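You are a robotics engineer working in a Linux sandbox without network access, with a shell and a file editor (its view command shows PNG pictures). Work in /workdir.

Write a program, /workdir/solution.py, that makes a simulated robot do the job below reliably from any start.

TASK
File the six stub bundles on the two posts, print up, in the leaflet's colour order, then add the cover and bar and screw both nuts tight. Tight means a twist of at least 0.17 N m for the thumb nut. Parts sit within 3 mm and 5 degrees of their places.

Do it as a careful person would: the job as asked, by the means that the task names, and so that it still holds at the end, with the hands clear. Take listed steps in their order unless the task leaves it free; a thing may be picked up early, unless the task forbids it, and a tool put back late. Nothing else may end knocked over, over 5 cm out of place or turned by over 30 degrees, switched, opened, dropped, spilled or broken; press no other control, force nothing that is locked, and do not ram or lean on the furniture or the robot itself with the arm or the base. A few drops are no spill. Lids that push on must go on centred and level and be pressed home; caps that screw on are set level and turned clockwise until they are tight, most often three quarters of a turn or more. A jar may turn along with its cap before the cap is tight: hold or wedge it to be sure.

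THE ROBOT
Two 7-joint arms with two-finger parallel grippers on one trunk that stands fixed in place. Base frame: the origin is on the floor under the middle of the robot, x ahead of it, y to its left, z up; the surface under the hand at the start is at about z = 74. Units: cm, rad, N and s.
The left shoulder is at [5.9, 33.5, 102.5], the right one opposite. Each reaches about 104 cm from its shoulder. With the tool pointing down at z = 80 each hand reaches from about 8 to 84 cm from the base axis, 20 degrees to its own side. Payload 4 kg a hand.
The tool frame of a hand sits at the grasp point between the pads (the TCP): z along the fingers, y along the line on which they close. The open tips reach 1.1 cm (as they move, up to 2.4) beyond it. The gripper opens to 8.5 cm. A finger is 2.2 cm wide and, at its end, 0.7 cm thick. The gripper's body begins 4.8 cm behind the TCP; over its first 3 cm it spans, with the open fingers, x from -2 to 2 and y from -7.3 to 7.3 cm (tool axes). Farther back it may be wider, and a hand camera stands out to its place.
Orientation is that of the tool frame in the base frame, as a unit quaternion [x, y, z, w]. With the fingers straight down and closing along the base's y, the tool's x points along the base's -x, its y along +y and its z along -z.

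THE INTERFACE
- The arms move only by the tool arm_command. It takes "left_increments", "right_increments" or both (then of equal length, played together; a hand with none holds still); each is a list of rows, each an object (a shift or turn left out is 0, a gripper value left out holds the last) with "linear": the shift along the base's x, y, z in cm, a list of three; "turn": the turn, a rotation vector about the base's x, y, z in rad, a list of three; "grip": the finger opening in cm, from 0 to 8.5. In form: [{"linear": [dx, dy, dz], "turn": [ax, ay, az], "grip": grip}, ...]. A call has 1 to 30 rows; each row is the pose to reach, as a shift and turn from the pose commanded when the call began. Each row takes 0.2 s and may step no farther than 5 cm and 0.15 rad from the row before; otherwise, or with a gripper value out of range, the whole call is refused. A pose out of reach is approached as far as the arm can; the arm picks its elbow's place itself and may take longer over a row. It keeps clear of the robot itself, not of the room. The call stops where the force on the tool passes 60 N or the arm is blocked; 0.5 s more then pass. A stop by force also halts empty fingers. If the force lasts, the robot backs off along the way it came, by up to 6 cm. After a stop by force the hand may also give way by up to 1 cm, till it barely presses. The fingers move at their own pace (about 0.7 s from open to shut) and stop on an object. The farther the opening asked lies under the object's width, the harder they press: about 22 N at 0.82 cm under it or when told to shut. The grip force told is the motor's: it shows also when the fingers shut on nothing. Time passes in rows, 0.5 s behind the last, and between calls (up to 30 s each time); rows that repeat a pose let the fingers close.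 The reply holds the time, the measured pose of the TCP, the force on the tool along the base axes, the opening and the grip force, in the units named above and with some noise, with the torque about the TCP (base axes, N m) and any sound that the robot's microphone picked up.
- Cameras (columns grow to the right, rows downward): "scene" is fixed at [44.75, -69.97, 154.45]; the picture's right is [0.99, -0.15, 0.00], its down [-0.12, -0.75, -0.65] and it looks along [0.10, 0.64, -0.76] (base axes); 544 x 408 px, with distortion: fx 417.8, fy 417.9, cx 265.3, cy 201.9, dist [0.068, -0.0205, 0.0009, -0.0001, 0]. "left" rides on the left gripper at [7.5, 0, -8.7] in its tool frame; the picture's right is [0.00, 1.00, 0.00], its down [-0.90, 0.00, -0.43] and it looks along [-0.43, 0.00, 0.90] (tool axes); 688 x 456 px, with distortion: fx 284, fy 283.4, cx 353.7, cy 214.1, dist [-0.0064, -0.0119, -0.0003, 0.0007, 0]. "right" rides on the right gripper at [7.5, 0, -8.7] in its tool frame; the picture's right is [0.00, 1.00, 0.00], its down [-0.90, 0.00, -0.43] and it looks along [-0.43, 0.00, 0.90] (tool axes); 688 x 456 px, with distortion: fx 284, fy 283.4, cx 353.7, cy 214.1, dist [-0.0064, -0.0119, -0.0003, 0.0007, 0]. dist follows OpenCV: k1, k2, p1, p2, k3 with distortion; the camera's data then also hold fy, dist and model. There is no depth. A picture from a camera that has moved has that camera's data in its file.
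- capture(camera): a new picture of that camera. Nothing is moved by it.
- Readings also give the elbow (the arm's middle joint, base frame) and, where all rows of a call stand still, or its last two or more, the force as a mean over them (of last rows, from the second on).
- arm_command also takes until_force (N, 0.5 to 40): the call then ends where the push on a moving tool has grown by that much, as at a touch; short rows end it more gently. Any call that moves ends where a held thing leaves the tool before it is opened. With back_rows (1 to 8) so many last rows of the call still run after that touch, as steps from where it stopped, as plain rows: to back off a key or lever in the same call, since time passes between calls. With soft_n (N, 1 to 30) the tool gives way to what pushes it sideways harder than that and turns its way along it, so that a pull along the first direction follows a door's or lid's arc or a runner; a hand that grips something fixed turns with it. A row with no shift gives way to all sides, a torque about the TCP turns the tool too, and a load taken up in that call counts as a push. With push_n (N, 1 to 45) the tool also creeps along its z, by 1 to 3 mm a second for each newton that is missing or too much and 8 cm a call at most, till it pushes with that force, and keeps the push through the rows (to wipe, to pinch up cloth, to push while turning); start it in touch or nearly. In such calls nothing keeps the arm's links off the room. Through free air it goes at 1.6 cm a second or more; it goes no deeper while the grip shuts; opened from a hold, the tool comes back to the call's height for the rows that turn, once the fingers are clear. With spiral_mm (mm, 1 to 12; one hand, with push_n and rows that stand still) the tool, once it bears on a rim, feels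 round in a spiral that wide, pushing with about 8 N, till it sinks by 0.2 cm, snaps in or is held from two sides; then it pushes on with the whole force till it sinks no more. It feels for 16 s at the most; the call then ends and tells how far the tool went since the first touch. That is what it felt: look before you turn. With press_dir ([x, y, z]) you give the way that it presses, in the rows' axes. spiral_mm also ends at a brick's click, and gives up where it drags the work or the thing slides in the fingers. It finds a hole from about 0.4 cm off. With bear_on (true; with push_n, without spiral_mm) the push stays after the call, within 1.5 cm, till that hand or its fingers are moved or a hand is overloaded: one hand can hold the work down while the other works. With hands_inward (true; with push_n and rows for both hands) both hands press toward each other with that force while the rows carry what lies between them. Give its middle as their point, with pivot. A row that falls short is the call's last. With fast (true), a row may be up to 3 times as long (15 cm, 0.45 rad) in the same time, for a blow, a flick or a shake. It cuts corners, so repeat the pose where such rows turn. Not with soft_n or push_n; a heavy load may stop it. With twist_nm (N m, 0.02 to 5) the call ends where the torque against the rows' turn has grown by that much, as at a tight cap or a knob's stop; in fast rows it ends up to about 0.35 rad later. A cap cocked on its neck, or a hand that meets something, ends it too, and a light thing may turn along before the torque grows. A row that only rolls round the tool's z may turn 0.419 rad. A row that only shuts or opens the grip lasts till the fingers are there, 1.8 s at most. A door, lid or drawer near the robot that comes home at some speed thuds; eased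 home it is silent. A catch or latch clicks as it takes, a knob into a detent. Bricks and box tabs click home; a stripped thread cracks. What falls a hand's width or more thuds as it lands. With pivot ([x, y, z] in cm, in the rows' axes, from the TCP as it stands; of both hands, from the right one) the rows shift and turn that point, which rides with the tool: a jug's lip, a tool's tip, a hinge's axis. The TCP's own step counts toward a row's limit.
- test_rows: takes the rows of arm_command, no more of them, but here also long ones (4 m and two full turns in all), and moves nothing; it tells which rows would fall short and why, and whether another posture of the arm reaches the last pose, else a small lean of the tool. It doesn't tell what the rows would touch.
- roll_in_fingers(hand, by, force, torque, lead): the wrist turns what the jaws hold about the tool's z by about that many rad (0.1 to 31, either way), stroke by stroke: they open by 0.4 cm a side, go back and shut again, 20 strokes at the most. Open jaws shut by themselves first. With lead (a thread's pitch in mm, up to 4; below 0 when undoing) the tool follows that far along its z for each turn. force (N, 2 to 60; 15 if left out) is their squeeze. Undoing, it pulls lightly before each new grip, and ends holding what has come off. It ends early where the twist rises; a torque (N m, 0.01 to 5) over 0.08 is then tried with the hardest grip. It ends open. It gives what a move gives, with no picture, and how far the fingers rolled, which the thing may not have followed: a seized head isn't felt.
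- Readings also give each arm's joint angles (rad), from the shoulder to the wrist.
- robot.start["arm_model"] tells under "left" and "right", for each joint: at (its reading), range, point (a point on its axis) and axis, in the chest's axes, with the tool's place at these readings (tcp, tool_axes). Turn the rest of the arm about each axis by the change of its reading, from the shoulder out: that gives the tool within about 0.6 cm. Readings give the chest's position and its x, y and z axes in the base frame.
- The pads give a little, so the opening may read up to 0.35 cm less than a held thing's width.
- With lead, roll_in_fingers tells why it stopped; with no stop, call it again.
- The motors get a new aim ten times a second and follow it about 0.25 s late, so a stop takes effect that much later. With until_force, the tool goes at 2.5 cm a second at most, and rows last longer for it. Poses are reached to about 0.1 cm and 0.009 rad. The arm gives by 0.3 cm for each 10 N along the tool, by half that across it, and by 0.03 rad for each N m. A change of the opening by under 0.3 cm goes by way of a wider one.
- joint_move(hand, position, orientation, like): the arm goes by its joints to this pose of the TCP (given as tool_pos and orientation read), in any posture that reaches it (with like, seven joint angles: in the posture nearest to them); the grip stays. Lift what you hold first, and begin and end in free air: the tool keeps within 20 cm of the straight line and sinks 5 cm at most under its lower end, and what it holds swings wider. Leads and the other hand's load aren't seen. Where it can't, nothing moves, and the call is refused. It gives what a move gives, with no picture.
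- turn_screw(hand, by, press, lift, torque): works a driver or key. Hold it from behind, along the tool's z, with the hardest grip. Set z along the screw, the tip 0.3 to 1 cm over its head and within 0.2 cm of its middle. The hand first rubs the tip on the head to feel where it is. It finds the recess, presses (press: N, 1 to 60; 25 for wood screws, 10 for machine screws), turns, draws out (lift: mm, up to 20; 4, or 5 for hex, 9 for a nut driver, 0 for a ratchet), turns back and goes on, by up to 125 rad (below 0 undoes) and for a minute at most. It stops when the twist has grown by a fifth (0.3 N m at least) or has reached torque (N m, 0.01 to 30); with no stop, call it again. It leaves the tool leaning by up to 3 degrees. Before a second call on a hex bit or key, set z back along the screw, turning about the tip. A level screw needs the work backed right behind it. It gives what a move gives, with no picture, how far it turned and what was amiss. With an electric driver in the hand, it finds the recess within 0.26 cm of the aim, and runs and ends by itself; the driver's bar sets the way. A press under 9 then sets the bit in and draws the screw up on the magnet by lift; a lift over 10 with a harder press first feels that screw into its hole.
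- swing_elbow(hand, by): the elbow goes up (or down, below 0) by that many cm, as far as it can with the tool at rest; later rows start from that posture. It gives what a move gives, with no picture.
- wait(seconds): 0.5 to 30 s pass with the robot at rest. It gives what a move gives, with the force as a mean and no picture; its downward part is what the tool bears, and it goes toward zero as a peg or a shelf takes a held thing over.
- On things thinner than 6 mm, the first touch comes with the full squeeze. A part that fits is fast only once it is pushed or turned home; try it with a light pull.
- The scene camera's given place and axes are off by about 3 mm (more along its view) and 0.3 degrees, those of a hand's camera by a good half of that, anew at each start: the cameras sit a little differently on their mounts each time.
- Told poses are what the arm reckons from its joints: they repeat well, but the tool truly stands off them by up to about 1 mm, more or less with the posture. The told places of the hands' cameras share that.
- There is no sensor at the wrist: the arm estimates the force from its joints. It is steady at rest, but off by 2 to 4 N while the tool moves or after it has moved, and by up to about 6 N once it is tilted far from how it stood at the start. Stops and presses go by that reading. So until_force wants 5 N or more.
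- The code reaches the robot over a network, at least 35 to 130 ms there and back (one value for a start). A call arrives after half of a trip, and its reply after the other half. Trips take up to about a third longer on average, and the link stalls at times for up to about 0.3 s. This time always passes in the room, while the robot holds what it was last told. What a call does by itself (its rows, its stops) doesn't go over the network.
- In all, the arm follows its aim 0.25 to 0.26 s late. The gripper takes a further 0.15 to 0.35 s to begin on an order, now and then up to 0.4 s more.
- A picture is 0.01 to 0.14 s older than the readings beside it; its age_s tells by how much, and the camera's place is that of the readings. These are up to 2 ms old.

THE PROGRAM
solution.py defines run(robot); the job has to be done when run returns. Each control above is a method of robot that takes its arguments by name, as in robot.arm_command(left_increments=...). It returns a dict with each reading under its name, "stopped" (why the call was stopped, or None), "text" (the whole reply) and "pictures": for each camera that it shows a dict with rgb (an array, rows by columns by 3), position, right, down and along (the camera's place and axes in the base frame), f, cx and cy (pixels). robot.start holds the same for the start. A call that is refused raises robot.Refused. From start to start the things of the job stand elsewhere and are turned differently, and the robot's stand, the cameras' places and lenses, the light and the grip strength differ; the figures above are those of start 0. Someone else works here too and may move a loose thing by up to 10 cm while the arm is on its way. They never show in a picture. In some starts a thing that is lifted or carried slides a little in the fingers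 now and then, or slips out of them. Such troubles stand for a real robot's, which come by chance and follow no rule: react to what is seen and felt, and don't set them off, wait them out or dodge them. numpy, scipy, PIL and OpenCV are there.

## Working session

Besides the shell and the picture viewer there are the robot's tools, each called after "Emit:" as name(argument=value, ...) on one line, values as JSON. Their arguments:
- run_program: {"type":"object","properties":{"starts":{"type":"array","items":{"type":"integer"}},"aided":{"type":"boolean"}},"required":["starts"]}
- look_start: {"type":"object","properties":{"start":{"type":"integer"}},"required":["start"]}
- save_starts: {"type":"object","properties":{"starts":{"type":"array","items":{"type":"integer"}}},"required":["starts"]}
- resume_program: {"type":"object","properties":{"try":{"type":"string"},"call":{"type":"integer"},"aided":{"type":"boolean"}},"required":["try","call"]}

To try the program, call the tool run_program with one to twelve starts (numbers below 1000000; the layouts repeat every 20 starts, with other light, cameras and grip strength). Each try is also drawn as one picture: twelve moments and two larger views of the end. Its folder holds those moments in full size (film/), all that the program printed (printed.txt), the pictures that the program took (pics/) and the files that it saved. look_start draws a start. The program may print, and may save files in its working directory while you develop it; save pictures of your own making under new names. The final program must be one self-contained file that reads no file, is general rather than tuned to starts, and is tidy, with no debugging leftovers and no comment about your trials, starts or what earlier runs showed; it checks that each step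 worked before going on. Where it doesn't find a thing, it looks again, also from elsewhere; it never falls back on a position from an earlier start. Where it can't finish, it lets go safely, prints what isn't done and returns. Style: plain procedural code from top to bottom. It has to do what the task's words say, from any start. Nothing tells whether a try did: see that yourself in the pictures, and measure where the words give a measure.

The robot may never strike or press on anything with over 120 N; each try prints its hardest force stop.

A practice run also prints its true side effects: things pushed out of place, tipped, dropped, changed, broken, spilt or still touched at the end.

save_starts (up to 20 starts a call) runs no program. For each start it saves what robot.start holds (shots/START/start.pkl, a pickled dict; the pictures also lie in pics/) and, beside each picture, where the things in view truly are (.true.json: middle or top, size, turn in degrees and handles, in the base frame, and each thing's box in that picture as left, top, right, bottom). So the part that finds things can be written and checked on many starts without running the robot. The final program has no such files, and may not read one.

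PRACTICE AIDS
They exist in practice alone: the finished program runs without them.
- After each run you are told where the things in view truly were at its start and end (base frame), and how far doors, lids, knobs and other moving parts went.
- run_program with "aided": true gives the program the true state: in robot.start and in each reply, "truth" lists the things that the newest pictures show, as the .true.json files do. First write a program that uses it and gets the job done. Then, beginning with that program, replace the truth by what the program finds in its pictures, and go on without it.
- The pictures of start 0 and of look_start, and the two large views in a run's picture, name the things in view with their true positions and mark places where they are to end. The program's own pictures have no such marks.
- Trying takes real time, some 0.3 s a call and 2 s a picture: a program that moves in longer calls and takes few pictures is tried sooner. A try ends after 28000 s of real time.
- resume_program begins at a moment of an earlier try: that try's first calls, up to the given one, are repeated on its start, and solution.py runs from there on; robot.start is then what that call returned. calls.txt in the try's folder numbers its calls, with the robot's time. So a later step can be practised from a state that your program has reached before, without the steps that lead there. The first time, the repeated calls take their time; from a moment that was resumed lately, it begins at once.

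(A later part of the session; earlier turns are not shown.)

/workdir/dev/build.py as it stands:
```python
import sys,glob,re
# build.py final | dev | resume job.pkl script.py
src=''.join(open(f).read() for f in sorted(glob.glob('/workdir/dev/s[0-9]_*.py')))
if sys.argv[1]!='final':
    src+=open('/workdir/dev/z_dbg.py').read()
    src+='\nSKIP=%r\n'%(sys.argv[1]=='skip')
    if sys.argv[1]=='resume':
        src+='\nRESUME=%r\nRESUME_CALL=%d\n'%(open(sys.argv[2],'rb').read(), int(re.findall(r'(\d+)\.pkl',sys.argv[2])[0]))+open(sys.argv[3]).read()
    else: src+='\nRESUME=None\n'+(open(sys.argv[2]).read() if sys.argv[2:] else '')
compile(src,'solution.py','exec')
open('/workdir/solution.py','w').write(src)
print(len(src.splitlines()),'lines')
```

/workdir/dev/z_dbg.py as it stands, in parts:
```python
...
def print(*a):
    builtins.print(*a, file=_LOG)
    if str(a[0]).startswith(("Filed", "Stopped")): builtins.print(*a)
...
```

```bash
cd /workdir; cat dev/s4_*.py; cat dev/z_dbg.py; cat dev/x3.py
```

```text
# ---------------------------------------------------------------- finding things

def look_past(job, hand, *names):
    """A new view in which whatever lies behind the named things is ignored."""
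    view = look(job, hand)
    view["solids"] = [solid for name in names if name in job["things"] for solid in solids_of(job, name)]
    return view


def find_leaflet(job):
    """Read the colour order, from as many places as it takes."""
    for hand, x, y, z, yaw in (("right", 64, -12, 108, 0.0), ("left", 64, 12, 108, 0.0), ("right", 68, -22, 104, -0.3),
                               ("left", 68, 22, 104, 0.3), ("right", 58, -5, 110, 0.0), ("left", 70, 0, 104, -0.1)):
        take_over(job, hand)
        travel(job, hand, tool_pose((x, y, z), yaw, turn(UP * yaw) @ [0, -0.78, 0]))
        reading = read_leaflet(look(job, hand), job["table"])
        if reading:
            job["things"]["leaflet"] = reading[0]
            return reading[1]
    raise Trouble("the leaflet could not be read")


def levels(job, name):
    """The heights at which the part's top face may be: on the table, and at first, for some, on their rest."""
    lying = job["table"] + SIZE[kind_of(name)][2]
    return [lying, lying + REST_HEIGHT] if name in {"cover", "bar"} - job["handled"] else [lying]


def lies_level(job, name, pose):
    heights = apply(pose, rim(kind_of(name))[:, :3])[:, 2]
    return np.ptp(heights) < 0.35 and min(abs(level - pose[2, 3]) for level in levels(job, name)) < 0.6


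def on_other_nut(job, name, pose):
    """Whether this is the place of the nut that is not being looked for."""
    places = [other[:3, 3] for thing, other in job["things"].items() if thing != name and kind_of(thing) == "nut"]
    places += [apply(job["things"]["file"], (*POSTS[post], POST_HEIGHT)) for post in job["nutted"]]
    return kind_of(name) == "nut" and any(length(place - pose[:3, 3]) < 2.0 for place in places)


def file_sightings(job, view):
    """The poses at which this view may show the file, each with the belief in it."""
    plates = plates_of(job["stack"])
    pile = stack_height(plates)
    for top in likely_places(view, plates[-1] if plates else "file", levels(job, "file")[0] + pile, 3):
        for guess in (top @ flat(z=-pile), top @ flat(z=-pile, yaw=np.pi)):
            pose, support = fit_file(job, view, guess, 1.0)
            if not plates:
                yield pose, support * min(1.0, 0.4 + post_support(job, view, pose))
            elif apart(pose, job["things"]["file"])[1] < np.pi / 2:
                yield pose, support


def part_sightings(job, view, name):
    """The poses at which this view may show the part, each with the belief in it."""
    for height in levels(job, name)[::-1]:
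        for guess in likely_places(view, name, height, {"nut": 4, "bar": 6}.get(kind_of(name), 1)):
            if not on_other_nut(job, name, guess) and all(apart(guess, place)[0] > 1.5 for place in job["searched"]):
                yield fit_part(view, name, guess)


def best_sighting(job, views, name):
    """The most credible pose of the thing in these views, or None; steep views count for more."""
    best, found = 0.5, None
    for view in views:
        for pose, belief in file_sightings(job, view) if name == "file" else part_sightings(job, view, name):
            belief *= 0.7 + 0.3 * unit(camera_pose(view)[:3, 3] - pose[:3, 3])[2]
            belief *= 0.6 + 0.4 * visible(view, apply(pose, rim(kind_of(name))[:, :3])).mean()
            if belief > best:
                best, found = belief, pose
        if best > 0.9:
            break
    return found


def askew_sighting(job, views, name):
    """The pose of a part that may lie any way, on the table or on other things; or None."""
    supports = [box(flat(z=job["table"]), (400, 400, 10))] + obstacles(job, name)
    least, found = 0.6 if name == "bar" else 0.9, None
    for view in views:
        eye = camera_pose(view)[:3, 3]
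        group = sorted(views, key=lambda other: length(camera_pose(other)[:3, 3] - eye))[:3]
        for pose, misfit in (bar_fits if name == "bar" else coloured_fits)(group, name, job["table"], supports):
            if misfit < least and not on_other_nut(job, name, pose):
                least, found = misfit, pose
        if least < 0.3:
            break
    return found


def survey(job, names):
    """Look over the table with both hands for the named things; gives those that were not found."""
    rounds = [[(64, 14, 104, 0.05, 0.2), (41, 14, 108, 0.0, 0.0), (52, 38, 106, 0.6, 0.0)],
              [(66, 30, 96, 0.5, 0.25), (62, 4, 96, 0.5, 0.1), (40, 8, 100, 1.2, 0.0), (40, 40, 100, 1.6, 0.0)]]
    missing, views = list(names), []
    for stations, sighting in zip(rounds + [[]], (best_sighting, best_sighting, askew_sighting)):
        for hand, (x, y, z, yaw, lean) in itertools.product((job["hand"], OTHER[job["hand"]]), stations):
            take_over(job, hand)
            goal = tool_pose((x, SIDE[hand] * y, z), SIDE[hand] * yaw, (0, -lean, 0))
            travel(job, hand, within_reach(job, hand, goal), grip=8.5)
            views.insert(0, look_past(job, hand, *{"leaflet", "file"} - set(names)))
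        for name in [name for name in missing if stations or name != "file"]:
            pose = sighting(job, views, name)
            if pose is not None:
                note(job, name, pose)
                missing.remove(name)
        if not missing:
            break
    return missing


def note(job, name, pose):
    """Remember where a thing is; one that is nearly level at a known height is taken to be just so."""
    if lies_level(job, name, pose):
        pose = flat(*pose[:2, 3], min(levels(job, name), key=lambda level: abs(level - pose[2, 3])), yaw_of(pose))
        if name == "cover" and not on_table(job, name, pose):
            job["things"]["rest"] = pose @ flat(y=2.7, z=-SIZE["cover"][2])
    job["things"][name] = pose


def feel_table(job, hand):
    """Measure the table's height by touching a bare place."""
    places, room = free_places(job, "bare nut")
    start = tool(job, hand)
    costs = length(places[:, :3, 3] - start[:3, 3]) + 20 * np.maximum(0, 8 - room)
    goals = (tool_pose(place[:3, 3] + 2.5 * UP, lean_and_yaw(start)[1]) for place in places[costs.argsort()])
    goal = next((goal for goal in goals if reachable(job, hand, goal) and grasp_room(job, "bare nut", goal) > 2), None)
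    if goal is None:
        return
    travel(job, hand, goal, grip=4.0)
    felt = feel_down(job, hand, 3.0)
    if abs(felt - job["table"]) < 0.7:
        job["things"] = {name: raised(pose, felt - job["table"]) for name, pose in job["things"].items()}
        job["table"] = felt
    rise(job, hand)


def calibrate(job, hand):
    """Find how the hand's camera truly sits, from views of the bundles at several turns of the hand."""
    handy = job["shoulder"][hand] + [42, -SIDE[hand] * 12, -28]
    stations = (1.7, 1, 7, 12.0), (1.5, 4, -9, 20.5), (0.0, -4, 0, 12.0), (-1.4, 4, 9, 20.5), (-1.5, 1, -7, 12.0)
    for choice in (0, 0, 1, 2):
        take_over(job, hand)
        middle = sorted((job["things"][name][:3, 3] for name in BUNDLES), key=lambda point: length(point - handy))[choice]
        ahead, sense = bearing(job, hand, middle) + np.pi, np.copysign(1, roll_of(job, hand))
        views = []
        for roll, *place in stations:
            travel(job, hand, within_reach(job, hand, flat(*middle, ahead + sense * roll) @ frame(place, DOWN)), grip=8.5)
            views.append(look_past(job, hand, "leaflet", "file"))
        if adjust_camera(job, job["correction"][hand], views):
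            return
        job["correction"][hand][:] = 0
        survey(job, BUNDLES)
    raise Trouble("the %s hand's camera could not be adjusted" % hand)


def adjust_camera(job, correction, views):
    """Fit the camera's correction, and the bundles' places with it, to the views; tells whether they all agree."""
    model, seen = rim("bundle"), []
    for view, (number, name) in itertools.product(views, enumerate(BUNDLES)):
        guess = job["things"][name]
        if (visible(view, apply(guess, model[:, :3])).mean() > 0.6
                and unit(camera_pose(view)[:3, 3] - guess[:3, 3])[2] > 0.55):
            pose, belief = fit_part(view, name, guess, room=1.5)
            if belief > 0.7:
                seen.append((view, number, trust(view, model, pose), find_edges(view, model, pose, 2.0)))
    if np.bincount([sighting[1] for sighting in seen], minlength=1).max() < len(views) - 1:
        return False
    doubt = np.r_[[0.3] * 3, [0.006] * 3, 0.01, 3.0, 3.0, 0.3, [2.0, 2.0, 0.2] * len(BUNDLES)]

    def errors(scaled):
        values = scaled * doubt
        correction[:] = values[:9]
        poses = [job["things"][name] @ flat(x, y, 0, yaw) for name, (x, y, yaw) in zip(BUNDLES, values[10:].reshape(-1, 3))]
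        misses = [(edge_errors(view, model, poses[number], edges) - values[9]) * edges[2] * weight
                  for view, number, weight, edges in seen]
        return np.concatenate(misses + [scaled])

    rough = least_squares(errors, np.zeros(len(doubt)), loss="soft_l1", f_scale=0.5).x
    misses = errors(least_squares(errors, rough, loss="cauchy", f_scale=0.8).x)[:-len(doubt)]
    return np.median(np.abs(misses).reshape(len(seen), -1), 1).max() < 1.0


def look_at(job, name, spot):
    """A view of where the thing was, from a hand that has that place at this spot of its tool frame."""
    point = job["things"][name][:3, 3]
    hand = min(SIDE, key=lambda side: max(60, length((point - job["shoulder"][side])[:2])) + 8 * (side != job["hand"]))
    take_over(job, hand)
    rolls = np.clip(roll_of(job, hand), -2.4, 2.4), -2.4, 2.4, -1.2, 1.2, 0.0
    goals = [flat(*point, bearing(job, hand, point) + np.pi + roll) @ frame(rotation=DOWN) @ inverse(frame(spot)) for roll in rolls]
    goals = [within_reach(job, hand, goal, spot) for goal in goals]
    solids, balls = obstacles(job), hand_balls(8.5)
    travel(job, hand, max(goals, key=lambda goal: min(2.0, clearance(solids, balls, goal)) + reachable(job, hand, goal)), grip=8.5)
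    return look_past(job, hand, *{"leaflet", "file"} - {name})


def sighting_from_around(job, views, name):
    """The pose of the part, be it level or askew, that several near views agree on; or None."""
    fits = [(None, 0.0)]
    for sighting, belief in ((best_sighting, 0.6), (askew_sighting, 0.7)):
        guess = sighting(job, views, name)
        if guess is not None:
            fits += [(guess, belief), refine(views, rim(kind_of(name)), guess, [1.0, 1.0, 1.0, 0.15, 0.15, 0.2])]
            if fits[-1][1] > 0.93:
                break
    return max(fits, key=lambda fit: fit[1])[0]


def find_again(job, name):
    """Look for a part that is not where it was: around that place from three sides, and else everywhere."""
    found = False
    for _ in range(5):
        before = job["things"][name]
        views = [look_at(job, name, spot) for spot in ((6, 0, 20), (3, 13, 17), (3, -13, 17))]
        pose = sighting_from_around(job, views, name)
        if pose is None:
            job["searched"].append(before)
        else:
            note(job, name, pose)
            found = lies_level(job, name, pose) or length((pose - before)[:2, 3]) < 7
        if found or (pose is None and survey(job, [name])):
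            break
    job["searched"].clear()
    if not found:
        raise Trouble("it is nowhere to be seen")


def sight_file(job, view):
    """Refresh the file's pose from a near view; tells whether it showed where it was expected."""
    file, belief = fit_file(job, view, job["things"]["file"], 0.7)
    if belief > 0.55:
        note(job, "file", file)
    return belief > 0.55


def examine_file(job):
    """Make sure of the file's place and of the side that its posts are on; gives a near view of it."""
    for again in (False, True):
        view = look_at(job, "file", (3, 0, 13))
        pose = best_sighting(job, [view], "file")
        if pose is not None:
            note(job, "file", pose)
        if pose is not None or sight_file(job, view) or again or survey(job, ["file"]):
            return view




# ================================================================ DEV ONLY
import pickle, sys, time, traceback, os
np.set_printoptions(precision=2, suppress=True, linewidth=200)
import builtins
_LOG = open("log.txt", "w", buffering=1)
def print(*a):
    builtins.print(*a, file=_LOG)
    if str(a[0]).startswith(("Filed", "Stopped")): builtins.print(*a)
_S = {"n": 0, "calls": 0, "job": None, "t": 0.0, "truth": None}


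def _p(pose):
    return "(%.2f %.2f %.2f y%.1f t%.1f)" % (*pose[:3, 3], np.degrees(yaw_of(pose)), np.degrees(tilt_of(pose)))


def _log(*a):
    print("[%d %.0fs]" % (_S["calls"], _S["t"]), *a)


def _draw(view, model, pose, text):
    k = 2
    im = cv2.resize(np.ascontiguousarray(view['lens']['rgb'][:, :, ::-1]), None, fx=k, fy=k, interpolation=cv2.INTER_CUBIC)
    X = apply(pose, model[:, :3]); px = (project(view, X) + 0.5) * k - 0.5
    for q, v in zip(px, visible(view, X)):
        if v: cv2.circle(im, (int(q[0] * 16), int(q[1] * 16)), 18, (0, 255, 0), -1, cv2.LINE_AA, 4)
    cv2.putText(im, text, (10, 50), 0, 0.9, (0, 0, 255), 2)
    _S["n"] += 1
    cv2.imwrite("o%03d_c%03d_%s.jpg" % (_S["n"], _S["calls"], text.split(":")[0].replace(" ", "_")), im, [1, 85])


def _near_truth(pose):
    if not _S["truth"]: return ""
    ts = _S["truth"]["things"] if isinstance(_S["truth"], dict) else _S["truth"]
    t = min(ts, key=lambda t: np.hypot(*(np.array(t["centre"][:2]) - pose[:2, 3])) + abs(min(t["foot_top_z"][1], 75.4 if t["name"].startswith("two") else 999) - pose[2, 3]))
    return "TRUE %s %s top%s y%s t%s" % (t["name"][:6], t["centre"][:2], t["foot_top_z"][1], t["yaw"], t["tilt"])


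class _Robot:
    def __init__(self, robot):
        self._r, self.start, self.Refused = robot, robot.start, robot.Refused

    def __getattr__(self, name):
        def call(**kw):
            _S["calls"] += 1
            try:
                r = getattr(self._r, name)(**kw)
            except self.Refused as e:
                _log("REFUSED", name, e); raise
            _S["t"] = r.get("time_s", _S["t"])
            if r.get("truth"): _S["truth"] = r["truth"]
            if name != "capture":
                h = kw.get("hand") or ("left" if "left_increments" in kw else "right")
                who = [f.name for f in traceback.extract_stack()[-7:-1] if f.name not in ("send", "follow", "move", "w", "run", "add_part")]
                print("    . %d %s %s %s w%.2f g%.0f F%s Tz%.2f q7=%.2f %.1fs %s %s" % (_S["calls"], ">".join(who[-2:]), h[0], r[h + "_tool_pos"], r[h + "_width"], r[h + "_grip_force"], r[h + "_force"], r[h + "_torque"][2], r[h + "_joint angles"][6], _S["t"], (r["stopped"] or "").replace("the force on the tool changed by as much as was asked", "touch")[:150], r.get("sound", "")))
                if name != "arm_command":
                    print("      ", {k: v for k, v in r.items() if not k.startswith(("left", "right", "chest", "text", "truth", "pic"))}, r[h + "_torque"])
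            return r
        return call


def _wrap(name, after=None, before=None):
    f = globals()[name]
    def w(*a, **k):
        if before: before(*a, **k)
        t = time.process_time()
        try:
            r = f(*a, **k)
        except Trouble:
            if name == "fit_load": after(None, 0, *a, **k)
            raise
        if after: after(r, time.process_time() - t, *a, **k)
        return r
    globals()[name] = w


def _caller():
    return sys._getframe(3).f_code.co_name


def _a_fit_part(r, dt, view, name, guess, *a, **k):
    if _caller() in ("part_sightings", "adjust_camera", "borne_out", "<listcomp>"): return
    _log("fit_part", name, _p(r[0]), "b%.2f" % r[1], "moved %.2f" % apart(r[0], guess)[0], _near_truth(r[0]))
    _draw(view, outline(kind_of(name)), r[0], "part %s: %.2f" % (name, r[1]))


def _a_fit_file(r, dt, job, view, guess, *a, **k):
    if _caller() == "file_sightings": return
    _log("fit_file", _p(r[0]), "b%.2f" % r[1], "moved %.2f" % apart(r[0], guess)[0], _near_truth(r[0]))
    _draw(view, file_outline(job, view, r[0]), r[0], "file: %.2f" % r[1])


def _a_fit_load(r, dt, view, load, *a, **k):
    pose = view["tool"] @ load["held"]
    _log("fit_load", load["name"], "held", load["held"][:3, 3], np.degrees(turn_of(load["held"] @ frame(rotation=DOWN))), _p(pose), _near_truth(pose))
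    solids, view["solids"] = view["solids"], []
    _draw(view, outline(kind_of(load["name"])), pose, "load %s" % load["name"])
    view["solids"] = solids


def _dump(job, name):
    _log("=========== add_part", name)
    pickle.dump({k: v for k, v in job.items() if k != "robot"}, open("job_%03d.pkl" % _S["calls"], "wb"))


def _a_look(r, dt, job, hand):
    pickle.dump({"picture": r["lens"], "hand": hand, "truth": _S["truth"], "job": {k: v for k, v in job.items() if k != "robot" and k != "now"}, "now": {k: v for k, v in job["now"].items() if k != "pictures"}}, open("view_%03d.pkl" % _S["calls"], "wb"))


_wrap("fit_part", _a_fit_part)
_wrap("fit_file", _a_fit_file)
_wrap("fit_load", _a_fit_load)
_wrap("look", _a_look)
_wrap("add_part", before=_dump)
_wrap("screw_tight", before=_dump)
_wrap("best_sighting", lambda r, dt, job, views, name: _log("sighting", name, r is not None and _p(r), "%.1fs" % dt))
_wrap("read_leaflet", lambda r, dt, *a: _log("leaflet", r and (_p(r[0]), r[1])))
_wrap("feel_table", lambda r, dt, job, hand: _log("table", job["table"]))
_wrap("calibrate", lambda r, dt, job, hand: _log("calibration", hand, job["correction"][hand] * [1, 1, 1, 57.3, 57.3, 57.3, 100, 1, 1]))
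_wrap("choose_grasp", lambda r, dt, job, name, part: _log("no grasp", name, "%.1fs" % dt) if not r else _log("grasp", name, r[0], r[1][:3, 3], "lean", np.degrees(lean_and_yaw(r[1])[0]), "yaw %.0f" % np.degrees(lean_and_yaw(r[1])[1]), "%.1fs" % dt))
_wrap("lies_at", lambda r, dt, job, view, name, seat: (r or abs(yaw_of(seat)) < 0.01) and (_log("lies_at", name, r, _near_truth(job["things"]["file"] @ seat)), _draw(view, rim(kind_of(name)), job["things"]["file"] @ seat, "lies %s: %s" % (name, r))))
_wrap("ink_share", lambda r, dt, *a: _log("ink %.3f" % r))
_wrap("feel_down", lambda r, dt, *a: _log("felt %.2f" % r, _caller()))
_wrap("sighting_from_around", lambda r, dt, job, views, name: (_log("AROUND", name, r is not None and (_p(r), _near_truth(r))), [_draw(v, rim(kind_of(name)), r, "around %s" % name) for v in views if r is not None]))
_wrap("choose_drag", lambda r, dt, job, name: _log("DRAG", name, r[0], r[1][:3, 3], r[2], "%.1fs" % dt))
_wrap("turn_over", before=lambda job, load: _log("TURN OVER", load["name"]))
_wrap("askew_sighting", lambda r, dt, job, views, name: (_log("ASKEW", name, r is not None and _p(r), "%.1fs" % dt),))
_wrap("adjust_camera", lambda r, dt, *a: r or _log("ADJUST FAILED"))
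_run = run


def run(robot):
    robot = _Robot(robot)
    if SKIP: globals()["screw_tight"] = lambda job, post: None
    if not RESUME:
        _run(robot)
    else:
        job = pickle.loads(RESUME)
        job["robot"], job["now"] = robot, (robot.start if "right_tool_pos" in robot.start else job["now"])
        _S["calls"] = RESUME_CALL
        resumed(job)
    _log("END")


FILES = {0: (45.7, 3.1), 1: (72.0, -9.6), 2: (51.3, -29.3), 3: (41.0, 14.6), 4: (65.6, -13.8), 5: (70.2, -7.8), 6: (42.0, 16.5), 7: (61.5, -5.6), 8: (62.1, -12.8), 9: (70.0, -12.6), 10: (69.8, -6.6), 11: (67.6, -13.9), 12: (65.6, -6.5), 13: (63.9, 3.2), 14: (60.8, -1.9), 15: (70.7, 3.2), 16: (48.3, -14.7), 17: (62.6, 6.4), 18: (62.3, -25.6), 19: (61.4, -8.2)}
DROP_LAYOUTS = (0, 3, 7, 13, 16, 17)
DROP_PARTS = PARTS
DROP_COUNT = 1
_dropped = {}
def _layout(job):
    if "layout" not in _S:
        _S["layout"] = min(FILES, key=lambda s: length(job["things"]["file"][:2, 3] - FILES[s]))
        _S["rng"] = np.random.default_rng(int(abs(job["correction"]["left"][0]) * 1e6))
    return _S["layout"]
_find_posts = find_posts
def find_posts(job, load, seat):
    name, hand = load["name"], load["hand"]
    if _layout(job) not in DROP_LAYOUTS or name not in DROP_PARTS or _dropped.get(name, 0) >= DROP_COUNT:
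        return _find_posts(job, load, seat)
    _dropped[name] = _dropped.get(name, 0) + 1
    rng = _S["rng"]; mode = rng.choice(["beside", "over", "on", "near", "here"], p=[0.25, 0.25, 0.1, 0.3, 0.1])
    if mode == "beside": look_beside_load(job, load, seat, 0)
    elif mode == "on": _find_posts(job, load, seat)
    elif mode == "here":
        rise(job, hand); travel(job, hand, within_reach(job, hand, frame([*rng.normal(0, 3, 2), 0]) @ tool(job, hand)))
    else:
        goal = frame([*rng.normal(0, 1.5 if mode == "over" else 4.5, 2), 0]) @ over_posts(job, hand, name, load["held"], seat, 1.6)
        travel(job, hand, within_reach(job, hand, goal))
    let_go(job)
    _log("DROPPED", name, mode)
    raise Trouble("dropped on purpose")
```

```bash
cd /workdir; cat dev/s5_*.py
```

```text
# ---------------------------------------------------------------- handling the parts

def fit_load(view, load):
    """Measure how the load sits in the fingers, and hide from the view what lies behind it."""
    name, kind = load["name"], kind_of(load["name"])
    model, expected = outline(kind), view["tool"] @ load["held"]
    pose, support = refine([view], model, best_match(view, model, nudged(expected, lattice(
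        span(0.5, 0.07), span(0.5, 0.07), [0], [0], [0], [0]))), [0.5, 0.5, 0.05, 0.01, 0.01, 0.03], expected)
    if support < 0.85:
        slides = lattice(span(2.0, 0.12), [0], span(0.8, 0.16), [0], span(0.3, 0.025), [0])
        pads = view["tool"] @ flat(z=tip_reach(load["width"]) - 0.4)
        slid = best_match(view, model, nudged(pads, slides) @ inverse(pads) @ expected)
        slid, slid_support = refine([view], model, slid, [0.5, 0.2, 0.3, 0.05, 0.1, 0.03])
        if slid_support > support + 0.05:
            pose, support = slid, slid_support
    if support < 0.5 or support + colour_match(view, name, pose) < 0.85:
        raise Trouble("it does not sit in the fingers as it should")
    load["held"] = inverse(view["tool"]) @ pose
    view["solids"] = [box(pose @ flat(z=0.1), np.add(SIZE[kind], 0.3))]


def drag_clear(job, name):
    """Draw a part to a freer place, with the finger tips bearing on it, and see how it lies then."""
    hand, pose, shift = choose_drag(job, name)
    take_over(job, hand)
    travel(job, hand, raised(pose, 2.5), grip=1.0)
    feel_down(job, hand, 3.5)
    shares = np.linspace(0, 1, int(length(shift) / 0.5) + 1)[1:]
    send(job, hand, [{"linear": (share * shift).tolist()} for share in shares], push_n=8.0, press_dir=[0, 0, -1])
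    job["aim"][hand] = tool(job, hand)
    job["things"][name] = frame(shift) @ job["things"][name]
    job["handled"].add(name)
    rise(job, hand)
    find_again(job, name)


def approach(job, name):
    """Bring a hand over the part; gives the hand, the pose to grasp at, and the near view if it showed the part."""
    view, hidden = None, False
    for _ in range(8):
        part = job["things"][name]
        choice = choose_grasp(job, name, part)
        if choice is None:
            drag_clear(job, name)
            view = None
            continue
        hand, grasp = choice
        if view and hand == job["hand"]:
            return hand, grasp, view
        take_over(job, hand)
        over = within_reach(job, hand, grasp @ flat(z=-6.0), (0, 0, 8.0))
        travel(job, hand, over, grip=max(6.0, opening_for(kind_of(name))))
        if hidden or not lies_level(job, name, part):
            return hand, grasp, None
        view = look_past(job, hand, "leaflet", "file")
        pose, belief = fit_part(view, name, part, [level - part[2, 3] for level in levels(job, name)], room=1.5)
        if belief > 0.55:
            note(job, name, pose)
        else:
            find_again(job, name)
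            view, hidden = None, apart(job["things"][name], part)[0] < 0.5
    raise Trouble("it could not be made out from near by")


def lies_overturned(job, hand, name, grasp, view):
    """Whether the part lies with its print down, or a nut that has been handled with its collar up."""
    kind, part = kind_of(name), job["things"][name]
    if kind in ("bundle", "cover"):
        return ink_share(view, part) < 0.025
    if kind == "bar" or name not in job["handled"]:
        return False
    # The tips pass by a collar and come down on the wider head.
    travel(job, hand, raised(grasp, 2.4), grip=1.7)
    centre_on(job, hand, raised(grasp, 1.8))
    felt = feel_down(job, hand, 1.4)
    move(job, hand, raised(grasp, 2.4))
    return felt < part[2, 3] - NUT_COLLAR_HEIGHT / 2


def close_on(job, hand, name, part):
    """Shut the fingers on the part that is at this pose; gives the load."""
    kind = kind_of(name)
    set_grip(job, hand, SIZE[kind][1] - (0.6 if kind == "cover" else 0.9))
    width = job["now"][hand + "_width"]
    if abs(width - SIZE[kind][1]) > 0.4:
        raise Trouble("the fingers did not close on it")
    return {"hand": hand, "name": name, "width": width, "held": inverse(tool(job, hand)) @ part}


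def pick_up(job, name):
    """Grasp the part and lift it; gives the load, whether it is held squarely, and whether it is overturned."""
    kind = kind_of(name)
    hand, grasp, view = approach(job, name)
    part, opening = job["things"][name], opening_for(kind)
    square = bool(view) and lies_level(job, name, part) and held_squarely(kind, inverse(grasp) @ part)
    overturned = square and lies_overturned(job, hand, name, grasp, view)
    travel(job, hand, grasp @ flat(z=-SIZE[kind][2] - 1.0), grip=opening if opening < 6 else None)
    if on_table(job, name, part):
        # The open tips feel for the table, and then make room for what they gain in closing.
        touching = raised(grasp, job["table"] - apply(grasp, finger_tips(opening))[:, 2].min())
        touched = follow(job, hand, path(job, hand, [grasp, raised(touching, -0.6)], 0.3), touch=7.0)
        higher = tool(job, hand)[2, 3] - touching[2, 3] if touched else 0.0
        if higher > 0.25:
            raise Trouble("a finger came down on something")
        part = raised(part, higher)
        move(job, hand, raised(grasp, higher + NUT_COLLAR_HEIGHT * (overturned and kind == "nut")))
    elif move(job, hand, grasp, step=0.3, touch=7.0) and apart(tool(job, hand), grasp)[0] > 0.3:
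        raise Trouble("a finger came down on something")
    load = close_on(job, hand, name, part)
    if square and not overturned:
        fit_load(look(job, hand), load)
    job["load"] = load
    job["handled"].add(name)
    move(job, hand, within_reach(job, hand, raised(tool(job, hand), 3.5)), step=1.2)
    if not square:
        rise(job, hand)
    return load, square and held_squarely(kind, load["held"]), overturned


def turn_over(job, load):
    """Pass the load to the other hand, which takes it from its other face; gives the new load."""
    giver, taker, kind = load["hand"], OTHER[load["hand"]], kind_of(load["name"])
    place = np.array([50.0, 0.0, job["table"] + 21])
    travel(job, giver, tool_pose(place + [0, 5 * SIDE[giver], 0], np.pi))
    travel(job, giver, tool_pose(place, np.pi, (-SIDE[giver] * np.pi / 2, 0, 0)))
    turned = other_face(kind, tool(job, giver) @ load["held"])
    # A nut is taken crosswise, by the half of its head that stands out; a plate beside the giver's fingers.
    shift, bite, axis = (0.0, 0.5, 2) if kind == "nut" else (3.3, SIZE[kind][2] + 0.3, 0)
    grasp = max((turned @ grasp_of(kind, yaw, shift=shift, bite=bite) for yaw in grasp_yaws(kind)), key=lambda pose: pose[axis, 0])
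    travel(job, taker, grasp @ flat(z=-6.0), grip=min(8.5, opening_for(kind) + 1.5))
    travel(job, taker, grasp)
    job["load"], job["hand"] = close_on(job, taker, load["name"], turned), taker
    set_grip(job, giver, 8.5)
    travel(job, giver, tool(job, giver) @ flat(z=-8.0))
    park(job, giver)
    travel(job, taker, tool_pose(place + [0, 5 * SIDE[taker], 0], np.pi))
    return job["load"]


def let_go(job):
    """Open the fingers; till more is known, the part is taken to lie on the table below them."""
    load, job["load"] = job["load"], None
    place = tool(job, load["hand"]) @ load["held"]
    job["things"][load["name"]] = flat(*place[:2, 3], levels(job, load["name"])[0], yaw_of(place))
    set_grip(job, load["hand"], opening_for(kind_of(load["name"])))


def put_down(job, load):
    """Set the load on bare table, from where it can be taken anew."""
    hand, shunned = load["hand"], []
    for _ in range(3):
        goal = choose_place(job, load, shunned)
        travel(job, hand, raised(goal, 3.2))
        move(job, hand, raised(goal, -0.5), step=0.4, touch=7.0)
        lowest = lowest_of(hand_balls(load["width"]), tool(job, hand))
        if min(lowest - job["table"], tool(job, hand)[2, 3] - goal[2, 3]) < 0.5:
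            break
        shunned.append(goal)
        move(job, hand, raised(goal, 4.0))
    else:
        move(job, hand, goal, step=0.4, touch=7.0)
    let_go(job)
    move(job, hand, tool(job, hand) @ flat(z=-4.0), step=2.0)


def look_beside_load(job, load, seat, number):
    """From one side of the file or the other, measure the held part and the posts in one picture."""
    hand, kind = load["hand"], kind_of(load["name"])
    over = over_posts(job, hand, load["name"], load["held"], seat, 1.5)
    middle = apply(inverse(over), job["things"]["file"][:3, 3])
    back, aside = {"nut": (8.0, 4.0), "bar": (4.0, 8.0)}.get(kind, (2.0, 11.0))
    sides = [over @ flat(middle[0] - back, middle[1] + side * aside) for side in (-1, 1)]
    sides.sort(key=lambda pose: apply(inverse(job["things"]["file"]), pose[:3, 3])[1]
               + 20 * max(0.0, length(wrist_way(job, hand, pose)) - WRIST_REACH[1]))
    sides = [above_everything(job, hand, within_reach(job, hand, pose)) for pose in sides]
    sides = [pose for pose in sides if reachable(job, hand, pose)
             and clearance(solids_of(job, "leaflet"), hand_balls(6.0, load), pose) > 1.5] or [over]
    travel(job, hand, sides[(number + job["mishaps"]) % len(sides)])
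    view = look(job, hand)
    fit_load(view, load)
    if not held_squarely(kind, load["held"]):
        raise Trouble("it slid in the fingers")
    return sight_file(job, view)


def height_on_file(job, load):
    """How far the underside of the held part is above the file's base."""
    part = tool(job, load["hand"]) @ load["held"]
    return part[2, 3] - SIZE[kind_of(load["name"])][2] - job["things"]["file"][2, 3]


def find_posts(job, load, seat):
    """Lower the held part till the posts enter its holes, trying round about if they don't; gives the aim."""
    hand, name = load["hand"], load["name"]
    near, far = circle((0, 0), 0.12, 6)[:, :2], circle((0, 0), 0.23, 8)[:, :2]
    unseen = 0
    for number, offsets in enumerate((near[::2], near[1::2], far[::2], far[1::2])):
        if not look_beside_load(job, load, seat, number):
            unseen += 1
            if unseen == 2:
                raise Trouble("the file is not where it was")
            continue
        move(job, hand, over_posts(job, hand, name, load["held"], seat, 1.5))
        for x, y in [(0.0, 0.0), *offsets]:
            aim = flat(x, y) @ seat
            centre_on(job, hand, over_posts(job, hand, name, load["held"], aim, 0.3))
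            move(job, hand, over_posts(job, hand, name, load["held"], aim, -0.7), step=0.14, touch=6.0)
            if height_on_file(job, load) < POST_HEIGHT - 0.45:
                return aim
        move(job, hand, over_posts(job, hand, name, load["held"], aim, 1.5), step=1.0)
    raise Trouble("its holes did not find the posts")


def slide_down(job, load, aim):
    """Slide the held part down the posts till it rests, easing it sideways where it catches."""
    hand, name = load["hand"], load["name"]
    floor = aim[2, 3] - SIZE[kind_of(name)][2]
    tries = [(0.0, 0.0, 8.0), (0.0, 0.0, 12.0)] + [(x, y, 14.0) for x, y in circle((0, 0), 0.08, 5)[:, :2]]
    for x, y, force in tries:
        eased, goal = (over_posts(job, hand, name, load["held"], flat(x, y) @ aim, height - POST_HEIGHT)
                       for height in (height_on_file(job, load) + 0.25, floor - 0.3))
        if x or y:
            move(job, hand, eased)
        move(job, hand, goal, step=0.4, touch=force)
        if height_on_file(job, load) < floor + 0.1:
            return
    if height_on_file(job, load) > floor + 0.3:
        raise Trouble("it jammed on the posts")


def lies_at(job, view, name, seat):
    """Whether the view shows the part at this seat of the file."""
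    model, expected = rim(kind_of(name)), job["things"]["file"] @ seat
    start = best_match(view, model, nudged(expected, lattice(span(0.3, 0.1), span(0.3, 0.1), [0], [0], [0], [0])))
    pose, support = refine([view], model, start, [0.3, 0.3, 0.1, 0.01, 0.01, 0.05], expected)
    distance, angle = apart(pose, expected)
    return support > 0.55 and distance < 0.4 and angle < 0.08 and colour_match(view, name, pose) > 0.8


def count_if_filed(job, view, name):
    """Enter the part in the stack if the view shows it on the posts; tells whether it does."""
    for seat, post in seats(job, name):
        if lies_at(job, view, name, seat):
            del job["things"][name]
            job["stack"].append(name)
            job["nutted"] |= {post} - {None}
            return True
    return False


def screw_down(job, post):
    """Turn the nut on this post; tells whether it withstood the torque and is felt to be down on the bar."""
    seat = (*POSTS[post], stack_height(job["stack"]) + SIZE["nut"][2])
    point = apply(job["things"]["file"], seat)
    hand = min(SIDE, key=lambda side: max(70, length((point - job["shoulder"][side])[:2])) + 0.5 * (side != job["hand"]))
    take_over(job, hand)
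    yaw = bearing(job, hand, point) + np.pi
    travel(job, hand, within_reach(job, hand, tool_pose(point + 6 * UP, yaw)), grip=6.0)
    if not sight_file(job, look(job, hand)):
        raise Trouble("the file is not where it was")
    point = apply(job["things"]["file"], seat)
    grasp = within_reach(job, hand, flat(*point, yaw) @ raised(grasp_of("nut"), 0.15))
    travel(job, hand, raised(grasp, 2.5), grip=opening_for("nut"))
    start = raised(grasp, 0.0 if post in job["tight"] else 0.45)
    if move(job, hand, start, step=0.4, touch=8.0):
        raise Trouble("a finger came down on something")
    centre_on(job, hand, start)
    for _ in range(4):
        job["now"] = job["robot"].roll_in_fingers(hand=hand, by=31.0, lead=THREAD_PITCH_MM, torque=TIGHTENING_NM)
        job["aim"][hand] = tool(job, hand)
        if job["now"]["stopped"] or job["aim"][hand][2, 3] < grasp[2, 3] - 0.15:
            break
    told = job["now"]["stopped"] or ""
    twisted = "torque asked for" in told or any(float(nm) >= ENOUGH_TORQUE for nm in re.findall(r"(\d\.\d+) N m", told))
    move(job, hand, raised(grasp, 2.2))
    set_grip(job, hand, 1.0)
    down = abs(feel_down(job, hand, 1.7) - point[2]) < 0.2
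    rise(job, hand)
    return twisted and down


# ---------------------------------------------------------------- the job

def recover(job):
    """After a mishap: open the fingers that hold no load, lift the hand clear, and set down what is still held."""
    if job["load"] and not holding(job):
        let_go(job)
    for hand in SIDE:
        if not load_of(job, hand) and job["now"][hand + "_grip_force"] > 2:
            set_grip(job, hand, min(8.5, job["now"][hand + "_width"] + 1.5))
    rise(job, job["hand"])
    park(job, OTHER[job["hand"]])
    if job["load"]:
        put_down(job, job["load"])


def carry(job, name):
    """Take the part to the file or, if it isn't held as that needs, to a handier place; tells whether it is filed."""
    load, square, overturned = pick_up(job, name)
    hand = load["hand"]
    choice = square and not overturned and choose_seat(job, hand, name, load["held"], tool(job, hand))
    if not choice:
        put_down(job, turn_over(job, load) if overturned else load)
        return False
    slide_down(job, load, find_posts(job, load, choice[0]))
    let_go(job)
    rise(job, hand)
    if not count_if_filed(job, look(job, hand), name):
        raise Trouble("it does not lie on the file")
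    return True


def add_part(job, name):
    """Put one part on the file. The more mishaps follow each other, the more is done before the next go."""
    job["mishaps"] = 0
    for _ in range(24):
        try:
            if job["mishaps"]:
                recover(job)
                if count_if_filed(job, examine_file(job), name):
                    return
                if job["mishaps"] % 3 == 0:
                    survey(job, [other for other in PARTS if other in job["things"] and other != name])
                find_again(job, name)
                if job["mishaps"] in (4, 6, 8):
                    drag_clear(job, name)
            if carry(job, name):
                return
            job["mishaps"] = 0
        except (Trouble, job["robot"].Refused) as trouble:
            print("%s: %s" % (name, trouble))
            job["mishaps"] += 1
            if job["mishaps"] > 10:
                break
    raise Trouble("%s could not be put on the file" % name)


def screw_tight(job, post):
    """Turn the nut on this post till it is tight, looking for the file anew after a go that failed."""
    for again in range(5):
        try:
            if again:
                recover(job)
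                examine_file(job)
            if screw_down(job, post):
                job["tight"].add(post)
                return
        except (Trouble, job["robot"].Refused) as trouble:
            print("tightening: %s" % trouble)
    job["tight"].discard(post)


def stand_back(job):
    """Empty the hands, if need be by lowering the load where it is, and take them out of the way."""
    for again in range(3):
        try:
            if again and holding(job):
                move(job, job["hand"], raised(tool(job, job["hand"]), -30), step=0.5, touch=7.0)
                let_go(job)
            recover(job)
            return park(job, job["hand"])
        except (Trouble, job["robot"].Refused) as trouble:
            print("standing back: %s" % trouble)


def new_job(robot):
    start = robot.start
    job = {"robot": robot, "now": start, "table": ROUGH_TABLE_HEIGHT, "hand": "right", "load": None,
           "things": {}, "stack": [], "nutted": set(), "tight": set(), "handled": set(), "searched": [], "mishaps": 0,
           "correction": {hand: np.zeros(9) for hand in SIDE}}
    job["shoulder"] = {hand: np.add(start["chest position"], start["arm_model"][hand]["point"][0][:2] + [0.0])
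                       for hand in SIDE}
    job["mount"] = {hand: inverse(tool(job, hand)) @ told_camera_pose(start["pictures"][hand]) for hand in SIDE}
    job["aim"] = {hand: tool(job, hand) for hand in SIDE}
    return job


def run(robot):
    job = new_job(robot)
    try:
        order = find_leaflet(job)
        missing = survey(job, ["file"] + PARTS)
        if missing:
            raise Trouble("not found: " + ", ".join(missing))
        corners = np.vstack([apply(job["things"][name], rim(kind_of(name))[:, :3]) for name in ["file"] + PARTS])
        job["area"] = cv2.convexHull(corners[:, :2].astype(np.float32))
        feel_table(job, job["hand"])
        for hand in (job["hand"], OTHER[job["hand"]]):
            calibrate(job, hand)
        examine_file(job)
        for name in order + PARTS[len(order):]:
            add_part(job, name)
        # Each nut is tried once more when both are down.
        for post in (0, 1, 0, 1):
            screw_tight(job, post)
        if len(job["tight"]) < len(POSTS):
            raise Trouble("a nut did not come tight")
        print("Filed %s, the cover and the bar; both nuts are tight." % ", ".join(order))
    except (Trouble, robot.Refused) as trouble:
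        print("Stopped: %s. Not on the file: %s. Nuts not tight: %d." % (
            trouble, ", ".join(name for name in PARTS if name not in job["stack"]) or "nothing", 2 - len(job["tight"])))
    stand_back(job)
```

```bash
cd /workdir/dev; sed -i 's/TIGHTENING_NM/ASKED_TORQUE/' s5_job.py; sed -i 's/reshape(len(seen), -1), 1).max() < 1.0/reshape(len(seen), -1), 1).max() < 0.5/' s4_look.py
cat > lint.py <<'EOF'
import ast,builtins,sys,symtable
src=open('/workdir/solution.py').read()
t=symtable.symtable(src,'s','exec')
g={s.get_name() for s in t.get_symbols() if s.is_assigned() or s.is_imported() or s.is_namespace()}
used=set()
def walk(tb):
    for s in tb.get_symbols():
        if s.is_global() and s.is_referenced() or (tb is t and s.is_referenced()):
            used.add(s.get_name())
            if s.get_name() not in g and not hasattr(builtins,s.get_name()): print('UNDEFINED',s.get_name(),'in',tb.get_name())
        elif tb is not t and s.is_local() and not s.is_referenced() and s.get_name() not in('_','.0'):
            def inner(b): return any(any(x.get_name()==s.get_name() and x.is_free() for x in c.get_symbols()) for c in b.get_children())
            if not inner(tb): print('unused local',s.get_name(),'in',tb.get_name())
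    for c in tb.get_children(): walk(c)
walk(t)
print('unused globals',g-used)
print('long lines',[(i+1,len(l)) for i,l in enumerate(src.splitlines()) if len(l)>120])
EOF
python build.py final; python lint.py; cp ../solution.py /workdir/dev/final_v5.py; mkdir -p v5; cp s?_*.py v5/
```

```text
1712 lines
unused local side in gripper_mask
unused local b in rim
unused local z in rim
unused local radius in outline
unused local poses in refine
unused local changes in fit_part
unused local sight in fit_part
unused local response in likely_places
unused local aside in file_outline
unused local heights in file_outline
unused local across in read_leaflet
unused local up in read_leaflet
unused local page in read_leaflet
unused local slab in read_leaflet
unused local points in read_leaflet
unused local left_out in obstacles
unused local middles in clearance
unused local aim in follow
unused local face in free_places
unused local face in drag_shifts
unused local poses in errors
unused local spot in look_at
unused local middle in look_beside_load
unused local back in look_beside_load
unused local aside in look_beside_load
unused globals {'NUT_COLLAR_RADIUS', 'run'}
long lines [(372, 126), (876, 126), (1036, 121), (1059, 129), (1208, 122), (1212, 122), (1238, 124), (1254, 132), (1257, 131), (1439, 131), (1565, 121)]
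```

```bash
cd /workdir/dev; python build.py dev x3.py
```

```text
1888 lines
```

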